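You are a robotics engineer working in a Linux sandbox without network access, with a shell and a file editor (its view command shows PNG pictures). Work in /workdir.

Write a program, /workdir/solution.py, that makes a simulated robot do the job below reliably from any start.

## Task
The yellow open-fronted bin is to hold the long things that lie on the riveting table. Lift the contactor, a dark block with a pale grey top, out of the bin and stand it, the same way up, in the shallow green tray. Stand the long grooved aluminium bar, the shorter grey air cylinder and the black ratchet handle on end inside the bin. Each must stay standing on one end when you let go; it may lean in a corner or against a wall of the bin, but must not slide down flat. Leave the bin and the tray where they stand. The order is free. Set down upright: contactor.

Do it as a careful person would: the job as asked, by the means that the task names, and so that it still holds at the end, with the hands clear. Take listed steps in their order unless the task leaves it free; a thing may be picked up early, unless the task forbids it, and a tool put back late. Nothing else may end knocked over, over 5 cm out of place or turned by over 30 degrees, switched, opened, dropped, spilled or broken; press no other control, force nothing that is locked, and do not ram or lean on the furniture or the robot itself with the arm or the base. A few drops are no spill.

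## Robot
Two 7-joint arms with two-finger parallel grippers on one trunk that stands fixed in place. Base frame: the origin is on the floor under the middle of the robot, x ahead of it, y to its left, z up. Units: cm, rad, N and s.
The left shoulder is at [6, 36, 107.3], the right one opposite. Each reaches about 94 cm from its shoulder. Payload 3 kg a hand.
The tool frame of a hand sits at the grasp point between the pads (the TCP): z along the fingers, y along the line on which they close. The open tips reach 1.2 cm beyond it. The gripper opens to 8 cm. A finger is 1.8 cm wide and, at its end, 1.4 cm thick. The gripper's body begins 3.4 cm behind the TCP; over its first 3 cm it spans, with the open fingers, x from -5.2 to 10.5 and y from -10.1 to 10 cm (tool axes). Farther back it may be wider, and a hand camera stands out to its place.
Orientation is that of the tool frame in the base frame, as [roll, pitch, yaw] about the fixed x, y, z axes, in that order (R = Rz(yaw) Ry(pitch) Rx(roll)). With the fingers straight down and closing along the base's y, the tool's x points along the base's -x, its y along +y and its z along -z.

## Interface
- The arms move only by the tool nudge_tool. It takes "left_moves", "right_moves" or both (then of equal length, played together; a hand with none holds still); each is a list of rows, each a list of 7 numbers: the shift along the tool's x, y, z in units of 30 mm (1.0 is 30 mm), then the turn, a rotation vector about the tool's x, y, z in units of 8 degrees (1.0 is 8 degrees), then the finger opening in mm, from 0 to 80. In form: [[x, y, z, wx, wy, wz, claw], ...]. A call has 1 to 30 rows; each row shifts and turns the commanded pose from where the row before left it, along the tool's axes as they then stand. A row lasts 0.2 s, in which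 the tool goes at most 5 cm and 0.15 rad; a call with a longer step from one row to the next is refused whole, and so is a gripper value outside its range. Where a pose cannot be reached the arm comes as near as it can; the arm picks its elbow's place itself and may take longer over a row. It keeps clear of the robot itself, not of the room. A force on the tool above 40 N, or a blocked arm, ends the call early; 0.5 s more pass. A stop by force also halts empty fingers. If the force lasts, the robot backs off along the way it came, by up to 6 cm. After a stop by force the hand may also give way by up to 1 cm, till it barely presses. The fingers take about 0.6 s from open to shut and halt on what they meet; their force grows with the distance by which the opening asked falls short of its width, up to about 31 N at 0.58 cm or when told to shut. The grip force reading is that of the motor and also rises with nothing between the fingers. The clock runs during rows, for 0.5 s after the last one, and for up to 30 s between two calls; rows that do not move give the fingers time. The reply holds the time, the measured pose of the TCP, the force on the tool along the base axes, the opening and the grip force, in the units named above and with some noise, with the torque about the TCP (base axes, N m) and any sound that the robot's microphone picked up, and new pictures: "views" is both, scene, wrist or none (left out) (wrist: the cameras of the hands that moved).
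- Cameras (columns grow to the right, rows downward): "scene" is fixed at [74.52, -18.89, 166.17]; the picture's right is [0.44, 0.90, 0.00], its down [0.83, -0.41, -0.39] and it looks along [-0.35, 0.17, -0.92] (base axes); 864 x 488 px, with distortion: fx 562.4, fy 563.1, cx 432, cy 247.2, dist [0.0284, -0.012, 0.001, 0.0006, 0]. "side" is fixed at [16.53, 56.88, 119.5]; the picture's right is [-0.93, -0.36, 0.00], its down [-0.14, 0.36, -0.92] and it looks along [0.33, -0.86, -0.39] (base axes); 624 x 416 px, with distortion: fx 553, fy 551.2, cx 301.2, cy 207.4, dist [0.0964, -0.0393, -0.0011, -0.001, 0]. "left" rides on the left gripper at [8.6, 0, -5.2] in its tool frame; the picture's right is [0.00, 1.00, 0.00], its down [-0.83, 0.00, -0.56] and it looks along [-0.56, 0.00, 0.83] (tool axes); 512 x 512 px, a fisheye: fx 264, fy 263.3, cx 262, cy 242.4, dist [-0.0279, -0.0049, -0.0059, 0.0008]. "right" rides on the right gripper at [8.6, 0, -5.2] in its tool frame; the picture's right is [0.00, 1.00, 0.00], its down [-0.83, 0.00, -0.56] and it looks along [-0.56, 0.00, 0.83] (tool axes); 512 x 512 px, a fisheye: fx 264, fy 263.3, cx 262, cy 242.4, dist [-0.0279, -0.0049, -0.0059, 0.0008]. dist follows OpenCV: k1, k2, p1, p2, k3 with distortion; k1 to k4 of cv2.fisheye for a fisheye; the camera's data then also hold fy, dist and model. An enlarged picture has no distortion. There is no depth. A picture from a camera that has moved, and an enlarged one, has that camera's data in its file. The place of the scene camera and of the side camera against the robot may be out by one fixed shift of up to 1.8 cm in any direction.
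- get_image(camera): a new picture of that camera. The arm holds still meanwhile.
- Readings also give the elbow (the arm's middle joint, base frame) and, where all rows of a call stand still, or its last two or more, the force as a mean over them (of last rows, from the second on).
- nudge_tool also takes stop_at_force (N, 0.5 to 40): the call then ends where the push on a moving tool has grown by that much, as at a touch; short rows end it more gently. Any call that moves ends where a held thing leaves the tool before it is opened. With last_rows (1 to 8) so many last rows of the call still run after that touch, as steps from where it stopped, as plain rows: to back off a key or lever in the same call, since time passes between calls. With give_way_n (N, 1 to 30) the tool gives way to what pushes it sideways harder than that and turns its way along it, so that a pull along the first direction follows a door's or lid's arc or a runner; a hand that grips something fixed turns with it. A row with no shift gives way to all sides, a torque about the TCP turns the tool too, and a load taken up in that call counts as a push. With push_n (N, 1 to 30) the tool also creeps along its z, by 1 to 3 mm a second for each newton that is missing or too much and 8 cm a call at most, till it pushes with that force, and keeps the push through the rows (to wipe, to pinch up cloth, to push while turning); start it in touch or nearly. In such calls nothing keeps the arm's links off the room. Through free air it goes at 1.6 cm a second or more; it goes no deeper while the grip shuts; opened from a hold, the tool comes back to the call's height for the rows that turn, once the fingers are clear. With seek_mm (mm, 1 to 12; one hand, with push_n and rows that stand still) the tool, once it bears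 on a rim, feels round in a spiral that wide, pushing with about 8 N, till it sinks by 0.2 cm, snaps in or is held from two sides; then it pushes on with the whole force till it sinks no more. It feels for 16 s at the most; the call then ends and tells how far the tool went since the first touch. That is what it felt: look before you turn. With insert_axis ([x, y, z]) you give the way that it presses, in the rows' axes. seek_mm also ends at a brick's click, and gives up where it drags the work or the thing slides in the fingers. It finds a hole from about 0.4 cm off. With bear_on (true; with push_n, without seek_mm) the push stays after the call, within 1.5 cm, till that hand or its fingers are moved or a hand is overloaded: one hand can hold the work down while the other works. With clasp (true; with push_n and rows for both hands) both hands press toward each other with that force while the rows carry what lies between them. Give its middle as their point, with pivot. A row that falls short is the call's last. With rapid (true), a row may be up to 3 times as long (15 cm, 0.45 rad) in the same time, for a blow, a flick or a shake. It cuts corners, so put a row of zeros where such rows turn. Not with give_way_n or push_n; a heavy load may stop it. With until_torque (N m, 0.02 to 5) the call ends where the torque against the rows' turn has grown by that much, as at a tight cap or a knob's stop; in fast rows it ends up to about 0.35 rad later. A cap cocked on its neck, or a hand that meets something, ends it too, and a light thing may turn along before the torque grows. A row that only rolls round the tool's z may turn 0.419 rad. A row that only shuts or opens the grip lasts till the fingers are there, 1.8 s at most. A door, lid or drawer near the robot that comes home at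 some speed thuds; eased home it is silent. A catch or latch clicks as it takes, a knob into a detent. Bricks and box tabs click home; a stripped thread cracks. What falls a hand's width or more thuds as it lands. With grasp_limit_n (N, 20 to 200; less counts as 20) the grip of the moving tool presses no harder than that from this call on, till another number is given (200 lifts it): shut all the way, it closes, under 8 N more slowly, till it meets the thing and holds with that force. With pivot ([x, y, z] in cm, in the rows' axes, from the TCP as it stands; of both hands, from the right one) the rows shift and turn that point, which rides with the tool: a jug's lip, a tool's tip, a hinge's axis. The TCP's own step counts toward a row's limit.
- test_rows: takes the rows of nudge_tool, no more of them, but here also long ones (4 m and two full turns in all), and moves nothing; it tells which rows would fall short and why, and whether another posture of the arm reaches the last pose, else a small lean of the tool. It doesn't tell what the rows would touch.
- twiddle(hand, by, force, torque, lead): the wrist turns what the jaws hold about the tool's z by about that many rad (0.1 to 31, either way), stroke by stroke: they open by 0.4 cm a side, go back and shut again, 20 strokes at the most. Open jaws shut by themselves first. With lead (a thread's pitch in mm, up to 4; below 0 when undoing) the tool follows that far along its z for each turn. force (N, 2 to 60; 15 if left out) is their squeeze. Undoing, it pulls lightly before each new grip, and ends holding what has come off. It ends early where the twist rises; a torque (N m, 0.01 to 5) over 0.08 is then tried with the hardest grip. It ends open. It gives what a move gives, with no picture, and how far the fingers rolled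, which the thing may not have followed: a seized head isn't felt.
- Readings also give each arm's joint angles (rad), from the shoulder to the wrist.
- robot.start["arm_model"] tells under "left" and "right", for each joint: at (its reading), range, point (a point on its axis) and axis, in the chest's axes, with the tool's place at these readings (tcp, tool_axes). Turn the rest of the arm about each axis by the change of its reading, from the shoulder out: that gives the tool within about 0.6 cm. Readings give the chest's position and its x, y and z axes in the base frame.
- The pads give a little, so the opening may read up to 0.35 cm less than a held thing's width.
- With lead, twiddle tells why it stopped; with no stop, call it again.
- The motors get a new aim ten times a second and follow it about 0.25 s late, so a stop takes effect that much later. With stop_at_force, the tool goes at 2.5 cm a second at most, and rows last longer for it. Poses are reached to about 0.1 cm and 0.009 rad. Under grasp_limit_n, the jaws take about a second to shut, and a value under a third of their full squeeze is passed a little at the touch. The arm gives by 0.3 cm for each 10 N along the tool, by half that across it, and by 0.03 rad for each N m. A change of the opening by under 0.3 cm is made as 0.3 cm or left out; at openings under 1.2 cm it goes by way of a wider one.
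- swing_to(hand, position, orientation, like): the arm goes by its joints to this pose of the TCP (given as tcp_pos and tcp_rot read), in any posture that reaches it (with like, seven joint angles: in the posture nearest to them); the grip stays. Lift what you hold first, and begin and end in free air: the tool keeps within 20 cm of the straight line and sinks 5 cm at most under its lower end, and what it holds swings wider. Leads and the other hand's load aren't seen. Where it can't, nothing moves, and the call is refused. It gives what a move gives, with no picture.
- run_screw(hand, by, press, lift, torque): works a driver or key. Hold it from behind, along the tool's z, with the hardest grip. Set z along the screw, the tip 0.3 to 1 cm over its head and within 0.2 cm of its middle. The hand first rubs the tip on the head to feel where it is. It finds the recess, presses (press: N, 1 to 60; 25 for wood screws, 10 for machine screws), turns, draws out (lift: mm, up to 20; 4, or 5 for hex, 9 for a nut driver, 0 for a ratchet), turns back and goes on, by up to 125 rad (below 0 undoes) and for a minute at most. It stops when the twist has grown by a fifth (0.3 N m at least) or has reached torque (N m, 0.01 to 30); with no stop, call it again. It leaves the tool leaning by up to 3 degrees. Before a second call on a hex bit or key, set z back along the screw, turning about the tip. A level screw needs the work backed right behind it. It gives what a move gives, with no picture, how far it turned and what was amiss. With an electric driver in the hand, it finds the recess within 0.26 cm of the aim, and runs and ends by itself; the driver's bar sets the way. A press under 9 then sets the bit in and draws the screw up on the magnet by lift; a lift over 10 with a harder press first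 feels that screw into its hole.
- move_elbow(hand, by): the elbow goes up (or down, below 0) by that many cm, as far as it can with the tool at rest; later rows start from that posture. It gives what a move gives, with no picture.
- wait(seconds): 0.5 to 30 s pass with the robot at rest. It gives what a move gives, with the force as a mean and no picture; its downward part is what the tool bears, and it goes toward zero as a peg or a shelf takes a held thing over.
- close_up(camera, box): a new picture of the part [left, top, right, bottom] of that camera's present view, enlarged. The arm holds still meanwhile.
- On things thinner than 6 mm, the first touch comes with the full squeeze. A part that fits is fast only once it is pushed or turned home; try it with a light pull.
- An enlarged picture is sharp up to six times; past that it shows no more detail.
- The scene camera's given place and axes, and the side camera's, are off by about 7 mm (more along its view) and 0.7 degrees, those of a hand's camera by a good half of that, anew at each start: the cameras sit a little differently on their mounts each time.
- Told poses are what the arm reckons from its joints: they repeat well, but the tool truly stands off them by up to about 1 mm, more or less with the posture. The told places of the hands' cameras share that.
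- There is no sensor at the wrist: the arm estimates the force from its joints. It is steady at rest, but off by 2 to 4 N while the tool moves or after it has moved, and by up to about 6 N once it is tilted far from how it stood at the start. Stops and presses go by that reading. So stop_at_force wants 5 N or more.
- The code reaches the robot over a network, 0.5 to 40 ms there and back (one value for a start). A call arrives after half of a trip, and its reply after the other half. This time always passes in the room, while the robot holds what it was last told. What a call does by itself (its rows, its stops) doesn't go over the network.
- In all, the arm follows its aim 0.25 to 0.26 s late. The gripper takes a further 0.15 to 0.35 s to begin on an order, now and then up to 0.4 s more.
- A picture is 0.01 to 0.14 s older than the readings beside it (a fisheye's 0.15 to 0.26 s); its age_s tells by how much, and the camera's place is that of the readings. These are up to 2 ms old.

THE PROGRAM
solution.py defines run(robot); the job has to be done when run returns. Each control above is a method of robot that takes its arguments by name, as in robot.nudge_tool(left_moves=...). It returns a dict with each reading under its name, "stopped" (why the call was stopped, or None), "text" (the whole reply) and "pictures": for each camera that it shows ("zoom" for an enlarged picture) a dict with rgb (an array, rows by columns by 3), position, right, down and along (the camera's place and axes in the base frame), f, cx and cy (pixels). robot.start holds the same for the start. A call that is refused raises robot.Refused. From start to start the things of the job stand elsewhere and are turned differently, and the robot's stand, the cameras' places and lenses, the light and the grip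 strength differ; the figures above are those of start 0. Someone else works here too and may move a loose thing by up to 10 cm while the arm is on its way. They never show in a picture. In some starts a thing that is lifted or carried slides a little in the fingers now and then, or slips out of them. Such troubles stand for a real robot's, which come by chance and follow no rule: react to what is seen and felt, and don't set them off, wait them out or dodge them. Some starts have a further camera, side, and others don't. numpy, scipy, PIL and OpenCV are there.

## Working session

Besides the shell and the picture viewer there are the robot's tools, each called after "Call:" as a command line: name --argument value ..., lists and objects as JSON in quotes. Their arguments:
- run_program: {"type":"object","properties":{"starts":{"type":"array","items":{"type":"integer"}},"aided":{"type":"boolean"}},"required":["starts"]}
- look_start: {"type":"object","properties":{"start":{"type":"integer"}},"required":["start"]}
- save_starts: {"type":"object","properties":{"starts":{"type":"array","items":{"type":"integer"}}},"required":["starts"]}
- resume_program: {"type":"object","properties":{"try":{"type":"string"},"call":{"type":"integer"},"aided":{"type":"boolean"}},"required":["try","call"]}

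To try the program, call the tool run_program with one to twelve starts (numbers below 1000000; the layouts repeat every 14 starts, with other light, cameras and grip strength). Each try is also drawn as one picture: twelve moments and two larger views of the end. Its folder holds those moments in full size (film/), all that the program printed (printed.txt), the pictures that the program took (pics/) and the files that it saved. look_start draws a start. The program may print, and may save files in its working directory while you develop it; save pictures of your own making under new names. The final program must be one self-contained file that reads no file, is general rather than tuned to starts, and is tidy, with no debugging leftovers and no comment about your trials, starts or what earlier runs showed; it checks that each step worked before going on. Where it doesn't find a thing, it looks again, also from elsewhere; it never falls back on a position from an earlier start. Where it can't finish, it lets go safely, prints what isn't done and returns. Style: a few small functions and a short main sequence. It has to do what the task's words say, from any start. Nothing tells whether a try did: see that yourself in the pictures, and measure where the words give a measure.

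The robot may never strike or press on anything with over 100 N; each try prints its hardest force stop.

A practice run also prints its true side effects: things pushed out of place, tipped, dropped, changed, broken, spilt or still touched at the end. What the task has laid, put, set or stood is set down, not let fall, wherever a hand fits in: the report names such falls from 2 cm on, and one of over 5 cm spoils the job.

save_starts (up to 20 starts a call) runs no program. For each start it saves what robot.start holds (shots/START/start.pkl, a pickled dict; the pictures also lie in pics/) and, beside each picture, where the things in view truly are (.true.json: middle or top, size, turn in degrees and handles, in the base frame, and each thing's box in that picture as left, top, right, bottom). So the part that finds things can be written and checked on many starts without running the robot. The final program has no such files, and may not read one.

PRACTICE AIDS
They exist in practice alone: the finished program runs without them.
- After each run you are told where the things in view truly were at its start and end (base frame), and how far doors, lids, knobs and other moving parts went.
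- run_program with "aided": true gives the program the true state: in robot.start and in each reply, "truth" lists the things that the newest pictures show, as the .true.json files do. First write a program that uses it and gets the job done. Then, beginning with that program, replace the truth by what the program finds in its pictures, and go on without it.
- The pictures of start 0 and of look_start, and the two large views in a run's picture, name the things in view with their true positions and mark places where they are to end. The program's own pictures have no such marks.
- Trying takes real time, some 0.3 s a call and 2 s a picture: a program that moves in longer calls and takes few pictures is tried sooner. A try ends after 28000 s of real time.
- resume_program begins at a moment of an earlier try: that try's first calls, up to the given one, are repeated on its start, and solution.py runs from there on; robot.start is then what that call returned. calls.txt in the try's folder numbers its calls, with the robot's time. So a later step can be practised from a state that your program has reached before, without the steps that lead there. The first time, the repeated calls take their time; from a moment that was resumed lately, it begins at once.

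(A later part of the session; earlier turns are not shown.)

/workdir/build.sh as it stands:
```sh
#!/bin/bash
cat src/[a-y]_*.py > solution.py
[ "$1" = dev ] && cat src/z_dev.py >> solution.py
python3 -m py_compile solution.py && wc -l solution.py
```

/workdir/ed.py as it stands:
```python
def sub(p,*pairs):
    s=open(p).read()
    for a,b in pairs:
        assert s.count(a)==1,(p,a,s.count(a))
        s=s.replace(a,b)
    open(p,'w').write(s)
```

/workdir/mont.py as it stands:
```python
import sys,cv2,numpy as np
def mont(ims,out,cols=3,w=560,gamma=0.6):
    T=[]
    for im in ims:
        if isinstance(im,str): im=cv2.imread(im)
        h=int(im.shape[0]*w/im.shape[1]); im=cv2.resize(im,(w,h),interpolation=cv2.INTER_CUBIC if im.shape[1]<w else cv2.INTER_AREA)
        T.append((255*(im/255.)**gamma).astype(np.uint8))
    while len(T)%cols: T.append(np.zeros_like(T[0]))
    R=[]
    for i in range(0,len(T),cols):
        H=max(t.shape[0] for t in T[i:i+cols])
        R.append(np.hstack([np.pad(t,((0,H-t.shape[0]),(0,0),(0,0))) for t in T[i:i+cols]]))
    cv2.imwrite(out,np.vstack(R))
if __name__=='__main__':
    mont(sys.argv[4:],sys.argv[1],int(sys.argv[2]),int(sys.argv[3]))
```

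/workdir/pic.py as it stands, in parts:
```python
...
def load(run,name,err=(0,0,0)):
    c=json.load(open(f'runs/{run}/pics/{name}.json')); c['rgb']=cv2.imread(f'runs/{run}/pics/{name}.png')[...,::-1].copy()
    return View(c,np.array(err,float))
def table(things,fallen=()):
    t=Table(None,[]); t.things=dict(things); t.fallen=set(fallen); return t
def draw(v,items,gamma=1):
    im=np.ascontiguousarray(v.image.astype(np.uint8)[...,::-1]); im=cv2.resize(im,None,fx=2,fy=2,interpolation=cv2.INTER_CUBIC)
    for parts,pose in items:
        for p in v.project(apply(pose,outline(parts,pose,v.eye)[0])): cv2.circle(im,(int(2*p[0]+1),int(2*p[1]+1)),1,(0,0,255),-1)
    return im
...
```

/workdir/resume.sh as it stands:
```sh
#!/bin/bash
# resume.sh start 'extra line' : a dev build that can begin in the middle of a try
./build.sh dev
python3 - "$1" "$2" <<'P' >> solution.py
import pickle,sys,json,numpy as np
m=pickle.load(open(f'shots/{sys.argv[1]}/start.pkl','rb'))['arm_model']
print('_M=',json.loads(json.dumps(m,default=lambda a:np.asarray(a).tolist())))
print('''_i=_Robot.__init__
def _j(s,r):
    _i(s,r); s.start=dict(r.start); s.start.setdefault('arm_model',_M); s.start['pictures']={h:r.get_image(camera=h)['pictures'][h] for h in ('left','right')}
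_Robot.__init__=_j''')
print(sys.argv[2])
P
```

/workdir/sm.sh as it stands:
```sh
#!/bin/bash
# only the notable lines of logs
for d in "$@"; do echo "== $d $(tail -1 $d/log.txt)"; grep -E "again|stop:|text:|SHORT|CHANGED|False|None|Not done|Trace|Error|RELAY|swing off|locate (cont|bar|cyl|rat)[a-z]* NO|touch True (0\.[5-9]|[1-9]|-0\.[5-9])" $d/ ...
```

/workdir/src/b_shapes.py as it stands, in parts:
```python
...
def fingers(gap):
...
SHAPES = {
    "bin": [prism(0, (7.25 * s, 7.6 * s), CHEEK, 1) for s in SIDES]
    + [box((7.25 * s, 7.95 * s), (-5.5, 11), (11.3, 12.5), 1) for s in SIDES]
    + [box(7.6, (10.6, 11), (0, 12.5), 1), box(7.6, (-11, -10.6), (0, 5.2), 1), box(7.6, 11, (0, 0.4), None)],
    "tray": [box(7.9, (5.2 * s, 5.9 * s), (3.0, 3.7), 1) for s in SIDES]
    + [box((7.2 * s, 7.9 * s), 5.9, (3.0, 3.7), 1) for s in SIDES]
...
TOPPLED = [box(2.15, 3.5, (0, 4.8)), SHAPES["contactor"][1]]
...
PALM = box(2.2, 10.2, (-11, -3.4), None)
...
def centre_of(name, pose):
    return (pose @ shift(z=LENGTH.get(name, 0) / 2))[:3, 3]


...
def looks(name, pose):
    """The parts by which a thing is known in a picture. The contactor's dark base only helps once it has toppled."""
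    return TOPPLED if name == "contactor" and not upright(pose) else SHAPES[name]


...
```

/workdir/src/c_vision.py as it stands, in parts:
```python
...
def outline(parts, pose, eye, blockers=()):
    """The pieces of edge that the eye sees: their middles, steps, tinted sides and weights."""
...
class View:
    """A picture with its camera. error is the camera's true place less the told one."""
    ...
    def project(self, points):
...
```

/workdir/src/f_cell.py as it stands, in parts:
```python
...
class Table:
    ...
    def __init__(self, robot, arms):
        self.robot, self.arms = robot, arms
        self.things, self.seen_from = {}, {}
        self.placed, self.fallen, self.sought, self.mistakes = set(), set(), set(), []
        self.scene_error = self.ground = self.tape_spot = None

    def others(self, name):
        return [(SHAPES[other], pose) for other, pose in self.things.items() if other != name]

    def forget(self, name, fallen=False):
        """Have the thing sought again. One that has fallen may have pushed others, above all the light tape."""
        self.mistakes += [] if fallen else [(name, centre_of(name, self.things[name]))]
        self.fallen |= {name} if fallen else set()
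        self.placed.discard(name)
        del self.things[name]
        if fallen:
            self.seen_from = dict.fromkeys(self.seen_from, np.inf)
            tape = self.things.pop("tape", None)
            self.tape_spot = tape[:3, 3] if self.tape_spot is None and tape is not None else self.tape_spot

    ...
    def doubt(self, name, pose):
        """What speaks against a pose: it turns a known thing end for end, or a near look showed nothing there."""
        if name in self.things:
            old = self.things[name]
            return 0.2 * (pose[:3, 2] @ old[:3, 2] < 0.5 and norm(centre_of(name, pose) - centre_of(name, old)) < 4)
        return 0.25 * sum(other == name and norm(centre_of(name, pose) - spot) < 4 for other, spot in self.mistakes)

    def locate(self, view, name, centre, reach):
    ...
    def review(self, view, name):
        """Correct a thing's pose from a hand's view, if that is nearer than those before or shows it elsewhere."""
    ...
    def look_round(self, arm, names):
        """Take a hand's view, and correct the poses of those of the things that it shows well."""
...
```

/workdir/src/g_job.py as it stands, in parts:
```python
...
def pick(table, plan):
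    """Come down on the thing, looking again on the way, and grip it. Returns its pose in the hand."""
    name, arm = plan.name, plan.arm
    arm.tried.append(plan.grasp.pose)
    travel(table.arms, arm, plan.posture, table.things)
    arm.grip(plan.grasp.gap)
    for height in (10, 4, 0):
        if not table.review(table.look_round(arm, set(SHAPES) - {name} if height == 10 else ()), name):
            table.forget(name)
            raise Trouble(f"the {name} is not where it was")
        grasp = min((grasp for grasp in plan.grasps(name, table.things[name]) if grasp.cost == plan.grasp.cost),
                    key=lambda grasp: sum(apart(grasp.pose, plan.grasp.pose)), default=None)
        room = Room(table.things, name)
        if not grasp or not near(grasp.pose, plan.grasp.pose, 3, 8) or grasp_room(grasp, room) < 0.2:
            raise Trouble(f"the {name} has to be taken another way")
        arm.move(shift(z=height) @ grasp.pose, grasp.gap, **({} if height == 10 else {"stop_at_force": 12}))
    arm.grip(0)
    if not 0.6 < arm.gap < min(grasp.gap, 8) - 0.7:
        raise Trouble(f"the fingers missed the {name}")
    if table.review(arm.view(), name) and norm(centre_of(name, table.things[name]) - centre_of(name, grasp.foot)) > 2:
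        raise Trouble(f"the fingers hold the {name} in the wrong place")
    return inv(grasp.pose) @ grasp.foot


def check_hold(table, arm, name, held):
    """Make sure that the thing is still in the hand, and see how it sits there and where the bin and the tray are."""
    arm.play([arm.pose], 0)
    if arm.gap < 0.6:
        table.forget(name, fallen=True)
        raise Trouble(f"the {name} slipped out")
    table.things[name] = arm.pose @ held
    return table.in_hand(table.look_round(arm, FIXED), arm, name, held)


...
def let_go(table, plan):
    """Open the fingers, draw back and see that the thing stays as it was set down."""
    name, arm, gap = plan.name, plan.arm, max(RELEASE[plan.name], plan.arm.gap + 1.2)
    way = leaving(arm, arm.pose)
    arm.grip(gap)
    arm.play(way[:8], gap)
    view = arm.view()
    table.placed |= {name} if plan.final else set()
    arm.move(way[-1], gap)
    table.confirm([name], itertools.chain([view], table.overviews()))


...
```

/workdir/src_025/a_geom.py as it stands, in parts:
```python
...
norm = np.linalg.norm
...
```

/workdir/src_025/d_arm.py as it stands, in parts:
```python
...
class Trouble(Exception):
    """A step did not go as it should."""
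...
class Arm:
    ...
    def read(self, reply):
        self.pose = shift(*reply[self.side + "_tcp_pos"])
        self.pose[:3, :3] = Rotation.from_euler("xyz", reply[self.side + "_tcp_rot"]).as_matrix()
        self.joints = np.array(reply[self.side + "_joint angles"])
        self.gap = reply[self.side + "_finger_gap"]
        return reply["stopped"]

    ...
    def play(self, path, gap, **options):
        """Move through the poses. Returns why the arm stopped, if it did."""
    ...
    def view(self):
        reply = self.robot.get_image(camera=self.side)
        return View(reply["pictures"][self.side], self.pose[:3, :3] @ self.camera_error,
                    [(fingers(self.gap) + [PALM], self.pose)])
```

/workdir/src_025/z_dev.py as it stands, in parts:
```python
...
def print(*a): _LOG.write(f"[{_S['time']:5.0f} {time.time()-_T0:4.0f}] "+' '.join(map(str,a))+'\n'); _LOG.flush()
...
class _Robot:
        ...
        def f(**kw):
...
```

View /workdir/runs/029_start130/film.png

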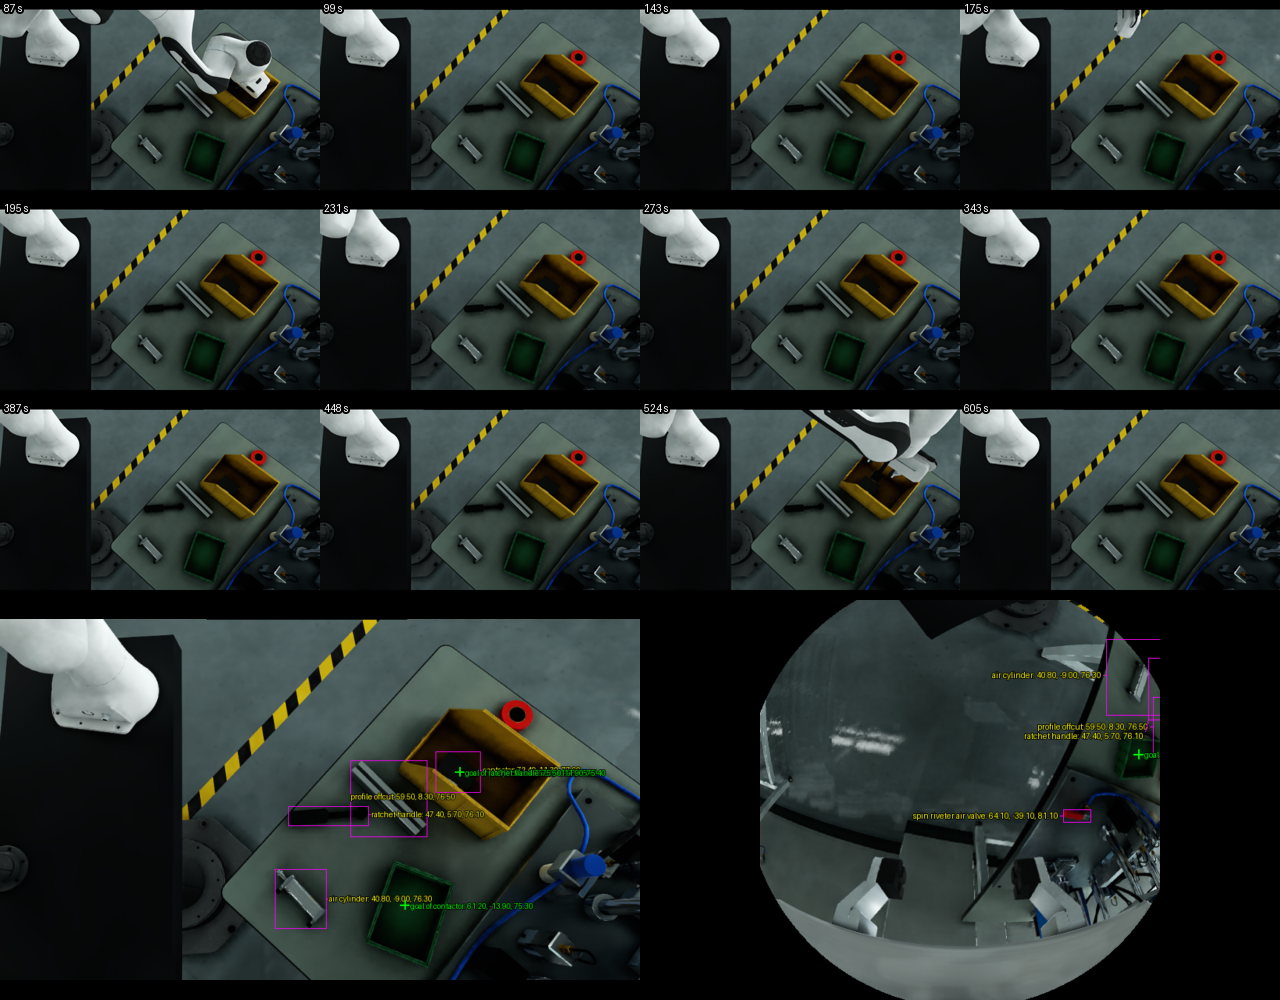

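```bash
cd /workdir && cat pic.py; cat dev.py | head -60; cat rv.py | head -40; ls runs/029_start130/pics | grep png | head -60 | tr '\n' ' '
```

```text
from dev import *
def load(run,name,err=(0,0,0)):
    c=json.load(open(f'runs/{run}/pics/{name}.json')); c['rgb']=cv2.imread(f'runs/{run}/pics/{name}.png')[...,::-1].copy()
    return View(c,np.array(err,float))
def table(things,fallen=()):
    t=Table(None,[]); t.things=dict(things); t.fallen=set(fallen); return t
def draw(v,items,gamma=1):
    im=np.ascontiguousarray(v.image.astype(np.uint8)[...,::-1]); im=cv2.resize(im,None,fx=2,fy=2,interpolation=cv2.INTER_CUBIC)
    for parts,pose in items:
        for p in v.project(apply(pose,outline(parts,pose,v.eye)[0])): cv2.circle(im,(int(2*p[0]+1),int(2*p[1]+1)),1,(0,0,255),-1)
    return im
def campose(c):
    T=shift(*c['position']); T[:3,:3]=np.transpose([c['right'],c['down'],c['along']]); return T
@cache
def arms_of(s):
    class R: pass
    r=R(); r.start=pickle.load(open(f'shots/{s}/start.pkl','rb'))
    return {h:(Arm(r,h),inv(tpose(r.start,h))@campose(r.start['pictures'][h])) for h in ('left','right')}
def loadh(run,name,gap=8):
    v=load(run,name); h=name.split('_')[1]
    if h=='scene': return v
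    a,mount=arms_of(run.split('start')[1])[h]; hand=campose(v.camera)@inv(mount)
    return View(v.camera,hand[:3,:3]@a.camera_error,[(fingers(gap)+[PALM],hand)])
import pickle,glob,json,time,os,sys
for _f in sorted(glob.glob(os.environ.get('SRC','/workdir/src')+'/[a-y]_*.py')): exec(compile(open(_f).read(),_f,'exec'))
from mont import mont
NAMES={'stacking bin':'bin','finished parts tray':'tray','contactor':'contactor','profile offcut':'bar','air cylinder':'cylinder','ratchet handle':'ratchet','insulating tape':'tape'}
def tpose(rd,h):
    T=shift(*rd[h+'_tcp_pos']); T[:3,:3]=Rotation.from_euler('xyz',rd[h+'_tcp_rot']).as_matrix(); return T
def tworld(truth):
    W={}
    for t in truth:
        n=NAMES.get(t['name'])
        if not n: continue
        T=shift(*t['centre'])@turn('z',t['yaw'])
        if n in ('bar','cylinder','ratchet'):
            if t['tilt']>3: continue
            T=T@turn('y',90)@shift(z=-LENGTH[n]/2)
        else: T=T@shift(z=-t['size'][2]/2)
        W[n]=T
    return W
from dev import *
from t1 import draw,bgr
def load(run):
    """wrist views of a run: pic number -> (View, rec)"""
    rec=pickle.load(open(f'runs/{run}/rec.pkl','rb')); files=sorted(f for f in glob.glob(f'runs/{run}/pics/*.png') if not f.split('/')[-1].startswith('000'))
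    out={}
    for r in rec:
        cam=dict(r['cam']); cam['rgb']=cv2.imread(files[r['pic']-1])[...,::-1].copy()
        out[r['pic']]=(View(cam,r['eye']-np.array(cam['position']),[(fingers(r['gap'])+[PALM],r['pose'])]),r)
    return out
def crop(im,V,pt,k,half):
    u,v=(V.project(np.array(pt))*k).astype(int); im=np.pad(im,((half,half),(half,half),(0,0))); return im[v:v+2*half,u:u+2*half]
048_left.png 049_right.png 053_scene.png 057_left.png 061_left.png 064_scene.png 068_left.png 073_left.png 077_scene.png 081_left.png 083_scene.png 088_left.png 091_left.png 093_left.png 099_scene.png 104_left.png 106_scene.png 109_left.png 113_left.png 115_scene.png 117_left.png 122_right.png 125_scene.png 128_left.png 133_right.png 135_scene.png 139_left.png 143_scene.png 145_left.png 148_right.png 153_left.png 155_scene.png 157_left.png 160_right.png 166_left.png 169_scene.png 171_left.png 174_right.png 177_left.png 181_left.png 183_left.png 185_left.png 190_scene.png 192_left.png 195_right.png 198_left.png 201_left.png 203_left.png 208_right.png 
```

```bash
cd /workdir && cat > p18.py <<'E'
from pic import *
def loadr(run,off=2):
    rec=pickle.load(open(f'runs/{run}/rec.pkl','rb')); files=sorted(f for f in glob.glob(f'runs/{run}/pics/*.png') if not f.split('/')[-1].startswith('000'))
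    out={}
    for r in rec:
        cam=dict(r['cam']); cam['rgb']=cv2.imread(files[r['pic']-1+off])[...,::-1].copy()
        out[r['pic']]=(View(cam,r['eye']-np.array(cam['position']),[(fingers(r['gap'])+[PALM],r['pose'])]),r)
    return out
if __name__=='__main__':
    V=loadr('029_start130'); ims=[]
    for p in (38,39,40):
        v,r=V[p]; pose=V[39][1]['things']['contactor'] if p==38 else r['things']['contactor']
        for items in ([],[(TOPPLED,pose)]):
            v2=View(dict(v.camera,rgb=(255*(v.camera['rgb']/255)**0.55).astype(np.uint8)),v.eye-np.array(v.camera['position']))
            im=draw(v2,items); u,w=(2*v.project(centre_of('contactor',pose))).astype(int)
            im=np.pad(im,((220,220),(220,220),(0,0)))[w:w+440,u:u+440]; ims.append(im)
    cv2.imwrite('m.png',np.vstack([np.hstack(ims[0::2]),np.hstack(ims[1::2])]))
E
python3 p18.py
```

```text
(no output)
```

View /workdir/m.png

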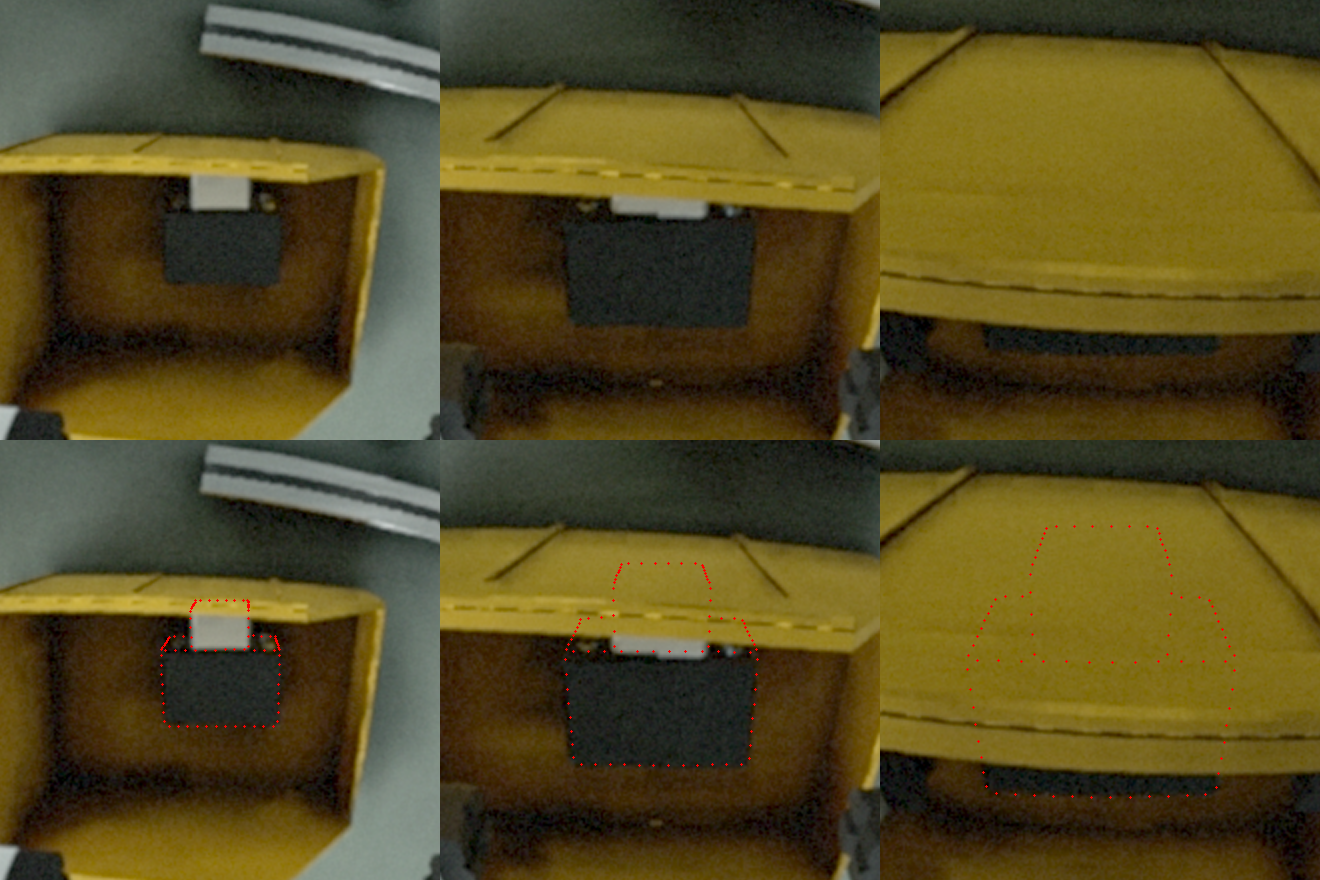

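```bash
cd /workdir && python3 - <<'E'
from ed import sub
sub('src/f_cell.py',
("        self.things, self.seen_from = {}, {}\n","        self.things, self.seen_from, self.last_held = {}, {}, {}\n"),
('''    def forget(self, name, fallen=False):''','''    def carried(self, name, pose):
        self.things[name], self.last_held[name] = pose, centre_of(name, pose)

    def forget(self, name, fallen=False):'''),
('''        """What speaks against a pose: it turns a known thing end for end, or a near look showed nothing there."""
        if name in self.things:
            old = self.things[name]
            return 0.2 * (pose[:3, 2] @ old[:3, 2] < 0.5 and norm(centre_of(name, pose) - centre_of(name, old)) < 4)
        return 0.25 * sum(other == name and norm(centre_of(name, pose) - spot) < 4 for other, spot in self.mistakes)
''','''        """What speaks against a pose: it turns a known thing end for end, it is far from where a hand last had the
        thing, or a near look showed nothing there."""
        centre, old = centre_of(name, pose), self.things.get(name)
        if old is not None:
            return 0.2 * (pose[:3, 2] @ old[:3, 2] < 0.5 and norm(centre - centre_of(name, old)) < 4)
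        far = np.clip((norm((centre - self.last_held.get(name, centre))[:2]) - 14) / 40, 0, 0.35)
        return far + 0.25 * sum(other == name and norm(centre - spot) < 4 for other, spot in self.mistakes)

    def hidden(self, view, name):
        """Do other things hide most of this one in the view?"""
        pose = self.things[name]
        seen, whole = (outline(looks(name, pose), pose, view.eye, others)[3].sum() for others in (self.others(name), ()))
        return seen < 0.5 * whole
'''))
sub('src/g_job.py',
('''        if not table.review(table.look_round(arm, set(SHAPES) - {name} if height == 10 else ()), name):
''','''        view = table.look_round(arm, set(SHAPES) - {name} if height == 10 else ())
        if not (height < 10 and table.hidden(view, name) or table.review(view, name)):
'''),
('''    if table.review(arm.view(), name) and norm(centre_of(name, table.things[name]) - centre_of(name, grasp.foot)) > 2:
''','''    view = arm.view()
    seen = not table.hidden(view, name) and table.review(view, name)
    if seen and norm(centre_of(name, table.things[name]) - centre_of(name, grasp.foot)) > 2:
'''),
('''    arm.play([arm.pose], 0)
    if arm.gap < 0.6:
        table.forget(name, fallen=True)
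        raise Trouble(f"the {name} slipped out")
    table.things[name] = arm.pose @ held
''','''    arm.play([arm.pose], 0)
    table.carried(name, arm.pose @ held)
    if arm.gap < 0.6:
        table.forget(name, fallen=True)
        raise Trouble(f"the {name} slipped out")
'''),
('''    table.forget(name, fallen=True)
    raise Trouble(f"the {name} could not be set''','''    table.carried(name, arm.pose @ held)
    table.forget(name, fallen=True)
    raise Trouble(f"the {name} could not be set'''))
E
awk 'length>120 {print FILENAME": "FNR}' src/[a-y]*.py
./resume.sh 130 '_ti=Table.__init__
def _tj(s,*a):
    _ti(s,*a); s.fallen={"contactor"}; s.last_held={"contactor":np.array([74.3,12.3,88])}
Table.__init__=_tj'
```

```text
src/f_cell.py: 70
1256 solution.py
```

```bash
cd /workdir && python3 - <<'E'
from ed import sub
sub('src/f_cell.py',
('''        seen, whole = (outline(looks(name, pose), pose, view.eye, others)[3].sum() for others in (self.others(name), ()))
        return seen < 0.5 * whole
''','''        edges = partial(outline, looks(name, pose), pose, view.eye)
        return edges(self.others(name))[3].sum() < 0.5 * edges()[3].sum()
'''))
E
awk 'length>120 {print FILENAME": "FNR}' src/[a-y]*.py
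./resume.sh 130 '_ti=Table.__init__
def _tj(s,*a):
    _ti(s,*a); s.fallen={"contactor"}; s.last_held={"contactor":np.array([74.3,12.3,88])}
Table.__init__=_tj'
```

```text
1256 solution.py
```

Call:
resume_program --try "026_start130" --call 36 --aided true

```text
start 130: the program ran to its end; ended at 470 s after 165 calls; force stops 0; side effects: none; picture: runs/030_start130/film.png
truly, at the start (base frame, cm): contactor middle [74.3, 13.5, 79.0], turned -135.0 degrees; done tray top [61.2, -13.9, 75.3], turned -115.0 degrees; air cylinder middle [40.8, -9.0, 76.3], turned 130.0 degrees; bin top [75.7, 12.1, 75.4], turned -135.0 degrees; profile offcut middle [59.5, 8.3, 76.5], turned 130.0 degrees; ratchet handle middle [47.4, 5.7, 76.1], turned 0.0 degrees; spin riveter air valve middle [64.1, -39.1, 81.1], turned to 0.0 degrees (shut 0.0, open 90.0); stacking bin middle [75.7, 12.1, 81.2], turned -135.0 degrees; finished parts tray middle [61.2, -13.9, 76.8], turned -115.0 degrees; spin riveter peening head middle [89.8, -45.9, 98.9], slid to 0.0 (shut 0.0, open 6.0); insulating tape middle [87.7, 24.1, 75.9], turned -135.0 degrees
truly, at the end (base frame, cm): contactor middle [61.3, -13.9, 78.9], turned -116.0 degrees; done tray top [61.2, -13.9, 75.3], turned -115.0 degrees; air cylinder middle [71.1, 16.0, 81.4], turned -135.0 degrees; bin top [75.5, 11.9, 75.4], turned -135.0 degrees; profile offcut middle [76.8, 5.6, 84.3], turned -142.0 degrees; ratchet handle middle [74.0, 10.5, 83.2], turned -142.0 degrees; spin riveter air valve middle [64.1, -39.1, 81.1], turned to 0.0 degrees (shut 0.0, open 90.0)
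truly, parts that move: spin riveter air valve turns from 0 (shut) to 90 (open) degrees: 0 at the start, 0 to 0 on the way, 0 at the end; spin riveter peening head slides from 0 (shut) to 60 (open) mm: 0 at the start, 0 to 0 on the way, 0 at the end; spin riveter loading slide slides from 0 (shut) to 140 (open) mm: 0 at the start, 0 to 0 on the way, 0 at the end
```

```bash
cd /workdir && cut -c1-170 runs/030_start130/log.txt | head -60; ./sm.sh runs/030_start130
python3 - <<'E'
import json
print(open('/workdir/runs/026_start133/calls.txt').read().split('\n')[143:150])
E
./resume.sh 133 '_ti=Table.__init__
def _tj(s,*a):
    _ti(s,*a); s.fallen={"ratchet","bar"}
Table.__init__=_tj'; cat p17.py; ls runs/026_start133/pics | grep png | tr '\n' ' '
```

```text
[   94   23] cal left [-0.   -0.05 -0.96] 0.99
[   94   23] cal right [0.6  0.28 0.14] 1.21
[  100   39]   p1 locate bin ok 1.04/0.58 d103 
[  100   42]   p1 locate tray ok 1.00/0.54 d97 
[  100   44]   p1 locate tape ok 1.05/0.00 d111 
[  100   48]   p1 locate contactor ok 0.81/0.72 d95 err[-44.7, -14.2, -0.1] yaw-5.4 tilt90
[  100   50]   p1 locate bar ok 1.18/0.78 d97 err[0.6, -2.5, 0.0] yaw-0.4 tilt0
[  100   55]   p1 locate cylinder ok 0.89/0.53 d94 err[0.2, -2.3, 0.1] yaw-0.7 tilt0
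[  100   61]   p1 locate ratchet ok 1.26/0.00 d96 err[0.5, -2.3, 0.0] yaw-0.3 tilt0
[  100   72] PLAN ('contactor', 'left', 'RELAY', 1.6, [0.4, 0.6, -0.1, 1.4, 0.2, 1.3, 1.1])
[  136  134]   p2 locate bin ok 0.87/0.54 d37 err[-0.3, -0.1] yaw-0.3 tilt0
[  136  135]   p2 locate bar ok 1.31/0.92 d34 err[-0.2, 0.2, 0.0] yaw-0.7 tilt0
[  136  137]   p2 locate ratchet ok 1.21/0.71 d38 err[-0.1, 0.3, 0.0] yaw-0.3 tilt0
[  136  139]   p2 locate contactor ok 0.70/0.49 d34 err[-0.3, 0.1, -0.1] yaw-1.4 tilt90
[  144  154]   p3 locate contactor ok 0.61/0.45 d22 err[-0.2, 0.1, -0.1] yaw0.2 tilt90
[  153  172]   picked gap 7.24 q [0.4, 0.9, -0.0, 1.4, 0.3, 0.9, 1.0]
[  157  186]   p6 held contactor  gap7.24 z16.8 err[0.0, 0.1, -0.1] yaw-35.9 tilt90
[  161  196]   p7 held contactor  gap7.24 z4.1 err[0.0, 0.1, -0.2] yaw15.2 tilt90
[  166  211]   touch True -0.38
[  166  213]   p8 held contactor  gap7.24 z2.1 err[0.1, 0.1, -0.1] yaw-24.8 tilt90
[  172  227]   p9 stands contactor True 1.05 err[0.0, 0.1, 0.2] yaw6.9 tilt90
[  172  228] PLAN ('contactor', 'left', 'final', 0, [1.4, 0.3, -0.4, 1.8, -0.6, 1.3, -1.0])
[  179  244]   p10 locate tray ok 0.94/0.52 d41 err[0.1, 0.1] yaw-0.5 tilt0
[  179  245]   p10 locate bar ok 0.92/0.64 d42 err[0.3, 0.1, 0.0] yaw-0.7 tilt0
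[  179  249]   p10 locate cylinder ok 0.65/0.40 d37 err[0.1, 0.3, 0.1] yaw-1.6 tilt0
[  179  252]   p10 locate ratchet ok 1.03/0.54 d39 err[0.4, 0.1, 0.0] yaw0.2 tilt0
[  179  254]   p10 locate contactor ok 1.09/0.65 d35 err[0.0, 0.1, 0.2] yaw7.1 tilt90
[  191  276]   p11 locate contactor ok 1.35/0.72 d21 err[0.0, -0.1, 0.2] yaw0.7 tilt90
[  196  289]   p12 locate contactor ok 1.51/0.84 d15 err[0.0, -0.0, 0.2] yaw-0.3 tilt90
[  201  305]   p13 locate contactor ok 1.25/0.82 d12 err[0.1, 0.0, 0.2] yaw39.2 tilt90
[  201  305]   picked gap 3.4 q [1.3, 0.7, -0.3, 1.9, -0.7, 0.9, -0.8]
[  201  305]   way 24 top 5.8 at [27.9  8.5]
[  208  329]   p14 held contactor  gap3.4 z0.2 err[0.1, 0.1, -0.1] yaw0.4 tilt1
[  212  343]   p15 held contactor  gap3.4 z5.1 err[0.1, 0.1, -0.0] yaw0.4 tilt2
[  218  372]   touch True 0.03
[  219  376]   p16 held contactor  gap3.4 z0.3 err[0.0, 0.2, -0.1] yaw-0.4 tilt1
[  224  391]   p17 stands contactor True 0.98 err[-0.0, 0.1, -0.0] yaw0.5 tilt0
[  224  398] PLAN ('bar', 'right', 'final', 0, [1.0, 0.6, -0.0, 1.4, -0.7, 1.4, -1.1])
[  241  439]   p18 locate bin ok 0.96/0.48 d42 err[0.4, 0.1] yaw0.5 tilt0
[  241  441]   p18 locate ratchet ok 1.17/0.47 d37 err[0.5, -0.0, 0.0] yaw0.5 tilt0
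[  241  442]   p18 locate bar ok 1.20/0.96 d36 err[0.2, -0.1, 0.0] yaw0.1 tilt0
[  247  457]   p19 locate bar ok 1.25/0.91 d21 err[0.3, 0.2, 0.0] yaw0.1 tilt0
[  252  469]   p20 locate bar ok 1.21/1.02 d15 err[0.3, -0.0, 0.0] yaw0.0 tilt0
[  256  485]   p21 locate bar ok 1.56/1.26 d11 err[0.1, 0.1, 0.0] yaw0.7 tilt0
[  256  485]   picked gap 3.0 q [1.0, 1.0, -0.0, 1.3, -0.8, 1.2, -0.9]
[  256  491]   way 54 top 7.5 at [3.2 5.6]
[  274  561]   p22 held bar 1.06 a2.8 s0.7 | 1.12 a2.5 s-1.3 |  gap3.0 z2.2 err[0.0, -0.1, -0.2] yaw-0.2 tilt85 est85
[  279  584]   p23 held bar 1.42 a1.9 s0.2 | 1.46 a1.8 s0.2 |  gap3.0 z1.9 err[0.1, -0.1, -0.2] yaw9.2 tilt90 est90
[  285  602]   touch True -0.17
[  286  608]   p24 held bar 1.36 a1.4 s0.2 | 1.41 a1.4 s0.2 |  gap3.0 z0.2 err[0.1, -0.1, -0.2] yaw63.9 tilt90 est90
[  292  627]   p25 stands bar True 0.98 err[0.0, -0.0, 0.0] yaw27.2 tilt90 est90
[  292  639] PLAN ('ratchet', 'right', 'RELAY', 0.0, [-0.3, 0.3, 1.1, 2.0, -0.3, 1.0, -2.1])
[  313  686]   p26 locate cylinder ok 0.86/0.55 d36 err[0.4, 0.5, 0.1] yaw1.1 tilt0
[  313  688]   p26 locate ratchet ok 1.38/0.73 d32 err[0.6, 0.4, 0.0] yaw0.5 tilt0
[  320  706]   p27 locate ratchet ok 1.18/0.66 d17 err[0.4, 0.3, 0.0] yaw1.0 tilt0
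[  325  718]   p28 locate ratchet ok 1.11/0.82 d12 err[0.4, 0.2, 0.0] yaw0.2 tilt0
[  331  737]   p29 locate ratchet ok 0.96/0.71 d9 err[0.3, 0.1, 0.0] yaw0.1 tilt0
[  331  737]   picked gap 2.58 q [0.1, 0.8, 0.6, 2.0, -0.8, 0.6, -1.8]
[  331  737]   way 23 top 3.1 at [ 12.1 -13. ]
[  338  763]   p30 held ratchet 1.19 a1.1 s-0.1 | 1.22 a1.1 s-0.1 |  gap2.58 z3.1 err[0.1, -0.3, -0.0] yaw-0.4 tilt0
== runs/030_start130 [  470 1194] END
100 PLAN ('contactor', 'left', 'RELAY', 1.6)
292 PLAN ('ratchet', 'right', 'RELAY', 0.0)
465 PLAN None
['144 334.1 s nudge_tool', '145 334.1 s get_image', '146 348.5 s nudge_tool', '147 349.2 s nudge_tool', '148 350.7 s nudge_tool', '149 352.0 s nudge_tool', '150 353.9 s swing_to']
1256 solution.py
from p1 import *
for s in map(int,sys.argv[1:]):
    arms,W=setup(s); ground=ground_of(W); name='contactor'; rest=resting(name,True)[1]
    W[name]=W['bin']@shift(2.6,-1.8,-TABLE)@turn('z',5)@rest; room=Room(W,name)
    G=[(round(g.cost,1),round(float(grasp_room(g,room)),2),[a.side[0] for a in arms if a.spans(g.pose)]) for g in relay_grasps(name,W[name]) if grasp_room(g,room)>.35]
    print(s,len(G),G[:3],'bin z',W['bin'][2,3].round(2),'c z',W[name][2,3].round(2))
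    hull=ConvexHull(ground).equations; n=[0,0,0]
    for x,y,yaw in itertools.product(range(-28,50,4),range(-17,14,4),range(0,360,30)):
        pose=W['bin']@shift(x,y,-TABLE)@turn('z',90+yaw)@rest
        if (hull@(*(pose@shift(z=BALANCE[name]))[:2,3],1)).max()<0:
            n[0]+=1; a=room(apply(shift(z=2)@pose,thing_points(name))).min(); b=room(apply(shift(z=1)@final_grasps(name,pose)[0].pose,hand_points(8))).min()
            n[1]+=a>1.5; n[2]+=min(a,b)>1.5
    print('   spots',n)
000_left.png 000_right.png 000_scene.png 000_side.png 003_scene.png 006_left.png 010_right.png 014_left.png 016_left.png 019_left.png 024_left.png 027_left.png 029_left.png 033_left.png 037_left.png 041_left.png 046_left.png 050_left.png 054_left.png 057_left.png 059_left.png 063_left.png 072_scene.png 075_left.png 078_right.png 082_left.png 086_right.png 091_left.png 094_left.png 097_left.png 099_left.png 103_left.png 106_left.png 110_left.png 114_left.png 118_left.png 126_right.png 128_right.png 131_right.png 134_right.png 143_scene.png 145_left.png 148_right.png 152_left.png 155_right.png 160_left.png 167_right.png 169_right.png 171_right.png 175_right.png 183_scene.png 185_left.png 188_right.png 192_left.png 195_right.png 199_left.png 203_left.png 205_left.png 210_scene.png 212_left.png 215_right.png 221_left.png 223_left.png 228_scene.png 230_left.png 233_right.png 236_left.png 241_right.png 246_left.png 251_right.png 254_right.png 256_right.png 258_right.png 262_right.png 265_right.png 268_right.png 272_right.png 276_right.png 281_scene.png 
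```

View /workdir/runs/030_start130/film.png

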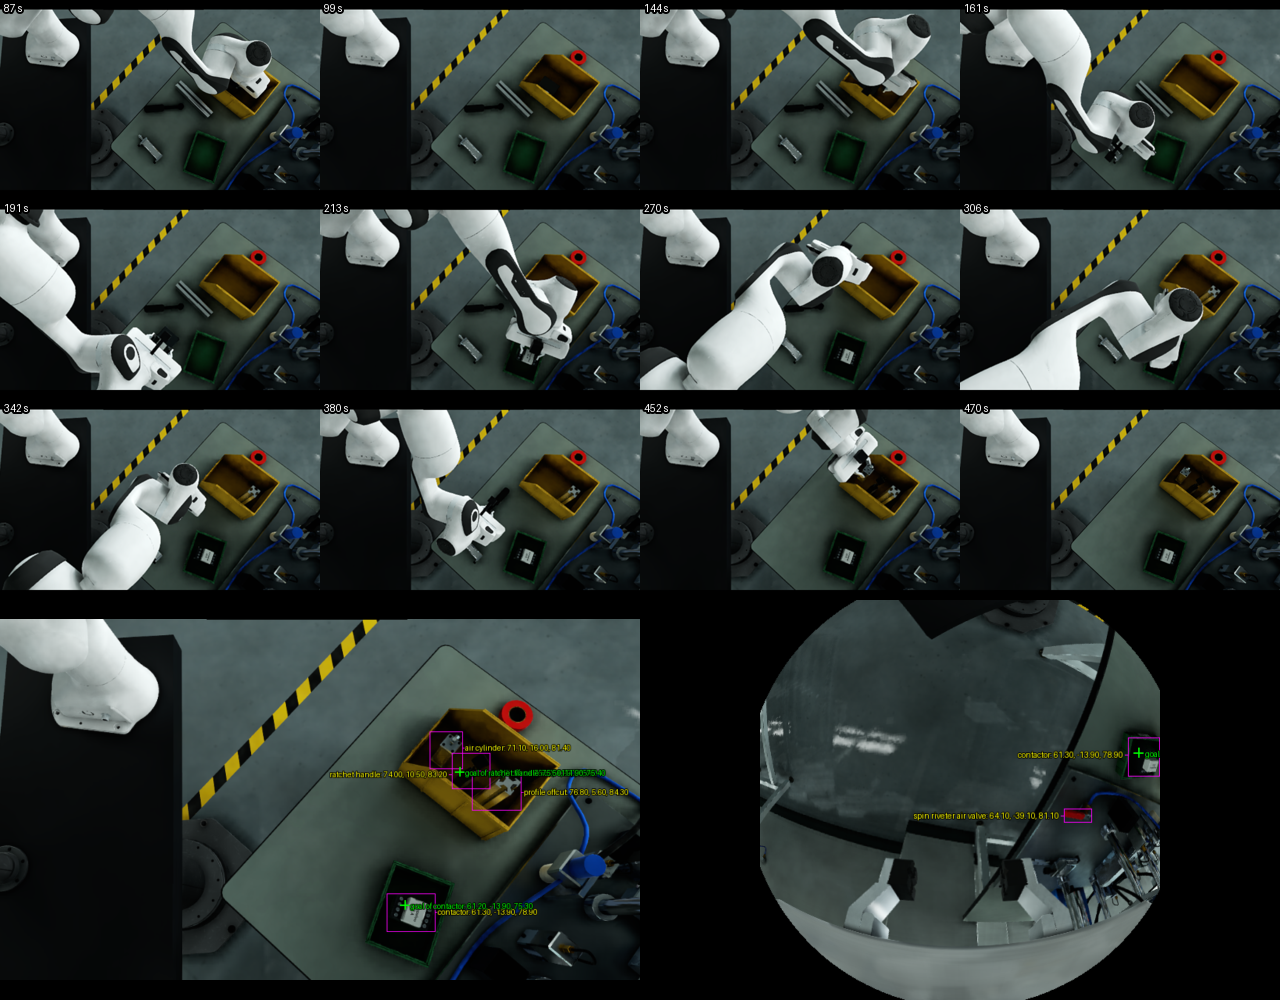

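```bash
cd /workdir && ./resume.sh 133 '_ti=Table.__init__
def _tj(s,*a):
    _ti(s,*a); s.fallen={"ratchet","bar"}; s.placed={"bar","contactor"}
Table.__init__=_tj'
```

```text
1256 solution.py
```

Call:
resume_program --try "026_start133" --call 149 --aided true

```text
start 133: the program ran to its end; ended at 561 s after 77 calls; force stops 0; side effects: none; picture: runs/031_start133/film.png
truly, at the start (base frame, cm): contactor middle [67.1, 6.3, 79.0], turned -135.0 degrees; done tray top [53.7, -16.4, 75.3], turned 47.0 degrees; air cylinder middle [31.0, -8.3, 76.3], turned 115.0 degrees; bin top [68.5, 4.9, 75.4], turned -135.0 degrees; profile offcut middle [50.9, 13.4, 76.5], turned -122.0 degrees; ratchet handle middle [41.0, -0.5, 76.1], turned 111.0 degrees; finished parts tray middle [53.7, -16.4, 76.8], turned 47.0 degrees; spin riveter air valve middle [64.1, -39.1, 81.1], turned to 0.0 degrees (shut 0.0, open 90.0); stacking bin middle [68.5, 4.9, 81.2], turned -135.0 degrees; insulating tape middle [80.5, 16.9, 75.9], turned -135.0 degrees
truly, at the end (base frame, cm): contactor middle [53.8, -16.0, 78.9], turned -134.0 degrees; done tray top [53.7, -16.4, 75.3], turned 47.0 degrees; air cylinder middle [64.2, 8.7, 81.4], turned -135.0 degrees; bin top [68.6, 4.8, 75.4], turned -135.0 degrees; profile offcut middle [70.2, -1.3, 84.3], turned -149.0 degrees; ratchet handle middle [69.5, 5.9, 83.2], turned -149.0 degrees; spin riveter air valve middle [64.1, -39.1, 81.1], turned to 0.0 degrees (shut 0.0, open 90.0)
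truly, parts that move: spin riveter air valve turns from 0 (shut) to 90 (open) degrees: 0 at the start, 0 to 0 on the way, 0 at the end
```

```bash
cd /workdir && cut -c1-150 runs/031_start133/log.txt | head -50; ./build.sh; cp solution.py cand_032.py; rm -rf src_032; cp -r src src_032; grep -n -i -E "print|open\(|pickle|truth|start [0-9]" solution.py
```

```text
[  352  949] cal left [-0.49 -0.19  0.25] 1.08
[  352  949] cal right [-0.46 -0.41  0.22] 0.92
[  355  964]   p1 locate bin ok 1.07/0.62 d93 
[  355  966]   p1 locate tray ok 1.24/0.59 d97 
[  355  969]   p1 locate tape NO 0.00/0.00 d0 
[  355  972]   p1 locate contactor ok 1.25/0.71 d93 err[-1.8, 0.8, -0.0] yaw0.1 tilt0
[  355  977]   p1 locate bar NO 0.66/0.66 d105 err[-48.8, -10.8, -7.8] yaw3.4 tilt90 est0
[  355  985]   p1 locate cylinder ok 0.87/0.29 d101 err[-1.9, 1.0, 0.1] yaw0.2 tilt0
[  355  993]   p1 locate ratchet ok 1.10/0.64 d93 err[-1.4, 0.3, -0.0] yaw0.3 tilt90 est0
[  387 1069]   p2 locate tape NO 0.35/0.00 d52 
[  387 1073]   p2 locate bar NO 0.70/0.63 d32 err[-29.8, 13.0, -7.8] yaw-41.8 tilt90 est0
[  397 1099]   p3 locate tape NO 0.00/0.00 d52 
[  397 1103]   p3 locate bar NO 0.20/0.07 d55 err[-6.9, 10.2, -7.8] yaw-55.7 tilt90 est0
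[  408 1132]   p4 locate tape NO 0.83/0.00 d41 err[-0.5, 0.1] yaw-22.5 tilt0
[  408 1136]   p4 locate bar NO 0.09/0.06 d26 err[-15.8, -3.4, -0.4] yaw-87.0 tilt90 est90
[  421 1171]   p5 locate tape NO 0.24/0.00 d40 
[  421 1174]   p5 locate bar ok 0.75/0.20 d40 err[1.3, 0.1, -0.4] yaw-87.0 tilt90 est90
[  434 1215]   p6 locate tape ok 1.28/0.00 d35 err[-0.3, 0.1] yaw-39.2 tilt0
[  434 1217] PLAN ('ratchet', 'left', 'final', 2, [0.5, 0.7, -0.7, 1.3, 0.8, 1.9, 0.5])
[  441 1237]   p7 locate bin ok 0.87/0.47 d40 err[-0.4, -0.2] yaw-0.4 tilt0
[  441 1238]   p7 locate tape NO 0.40/0.12 d38 err[-4.5, 0.4] yaw14.9 tilt0
[  441 1240]   p7 locate ratchet ok 0.94/0.49 d35 err[-0.1, -0.2, -0.0] yaw0.7 tilt90 est0
[  448 1258]   p8 locate ratchet ok 0.84/0.19 d20 err[0.0, -0.2, -0.0] yaw0.7 tilt90 est0
[  453 1276]   p9 locate ratchet ok 1.19/0.64 d15 err[0.0, -0.2, -0.0] yaw0.9 tilt90 est0
[  460 1302]   p10 locate ratchet ok 0.92/0.38 d11 err[0.1, -0.2, -0.0] yaw1.0 tilt90 est0
[  460 1302]   picked gap 2.2 q [0.4, 1.2, -0.5, 1.1, 0.9, 1.7, 0.4]
[  460 1304]   way 32 top 7.5 at [-1.8  0.2]
[  472 1352]   p11 held ratchet 0.92 a0.8 s0.2 | 0.93 a0.5 s0.1 |  gap2.2 z6.5 err[0.1, -0.1, -0.0] yaw0.6 tilt90 est79
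[  476 1373]   p12 held ratchet 0.84 a0.5 s0.1 | 0.84 a0.5 s0.1 |  gap2.2 z1.9 err[0.0, -0.1, -0.1] yaw65.8 tilt90 est90
[  481 1396]   touch True -0.01
[  482 1401]   p13 held ratchet 0.72 a3.0 s0.2 | 0.84 a-4.8 s0.1 |  gap2.2 z0.4 err[-0.0, -0.1, 0.0] yaw16.0 tilt90 est90
[  487 1420]   p14 stands ratchet True 0.71 err[0.2, -0.2, 0.0] yaw64.1 tilt90 est90
[  487 1422] PLAN ('cylinder', 'right', 'final', 0, [0.7, -0.2, 0.4, 2.4, -0.5, 1.4, -0.7])
[  497 1447]   p15 locate tray ok 1.04/0.59 d43 err[0.0, 0.2] yaw0.5 tilt0
[  497 1449]   p15 locate cylinder ok 0.79/0.47 d35 err[-0.0, 0.1, 0.1] yaw0.3 tilt0
[  502 1464]   p16 locate cylinder ok 0.73/0.52 d20 err[0.0, 0.1, 0.1] yaw0.6 tilt0
[  508 1482]   p17 locate cylinder ok 0.69/0.58 d14 err[0.0, 0.0, 0.1] yaw0.1 tilt0
[  516 1506]   p18 locate cylinder ok 0.74/0.61 d10 err[0.1, 0.2, 0.0] yaw0.1 tilt0
[  516 1506]   picked gap 2.7 q [0.7, 0.5, 0.3, 2.4, -0.9, 1.0, -0.2]
[  516 1511]   way 38 top 7.9 at [ 0.  -5.8]
[  531 1579]   p19 locate bin ok 0.78/0.24 d27 err[0.1, -0.1] yaw-0.4 tilt0
[  531 1580]   p19 held cylinder 0.69 a0.1 s-0.1 | 0.74 a0.8 s-0.1 |  gap2.7 z7.9 err[0.0, 0.0, 0.1] yaw0.2 tilt72 est72
[  536 1607]   p20 held cylinder 0.45 a-0.4 s-0.1 | 0.57 a-3.2 s-0.2 |  gap2.7 z3.0 err[-0.1, 0.1, 0.1] yaw66.2 tilt90 est90
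[  543 1636]   touch True 0.23
[  544 1640]   p21 held cylinder  gap2.7 z0.6 err[-0.0, 0.0, 0.1] yaw-33.8 tilt90 est90
[  549 1656]   p22 stands cylinder True 0.49 err[-0.0, -0.0, 0.0] yaw-89.0 tilt90 est90
[  549 1656] PLAN None
[  555 1673]   p23 stands ratchet True 0.83 err[0.2, -0.2, 0.0] yaw-44.9 tilt90 est90
[  555 1673]   p23 stands contactor True 1.25 err[-0.5, 0.2, -0.0] yaw0.1 tilt0
[  555 1673]   p23 stands cylinder True 0.57 err[-0.0, -0.0, 0.0] yaw-89.0 tilt90 est90
1187 solution.py
1180:            print("Starting the step again:", trouble)
1185:            print(f"Not done: the {name} is not seen standing in its place")
1187:        print("Not done: the tape was knocked aside and could not be put back")
```

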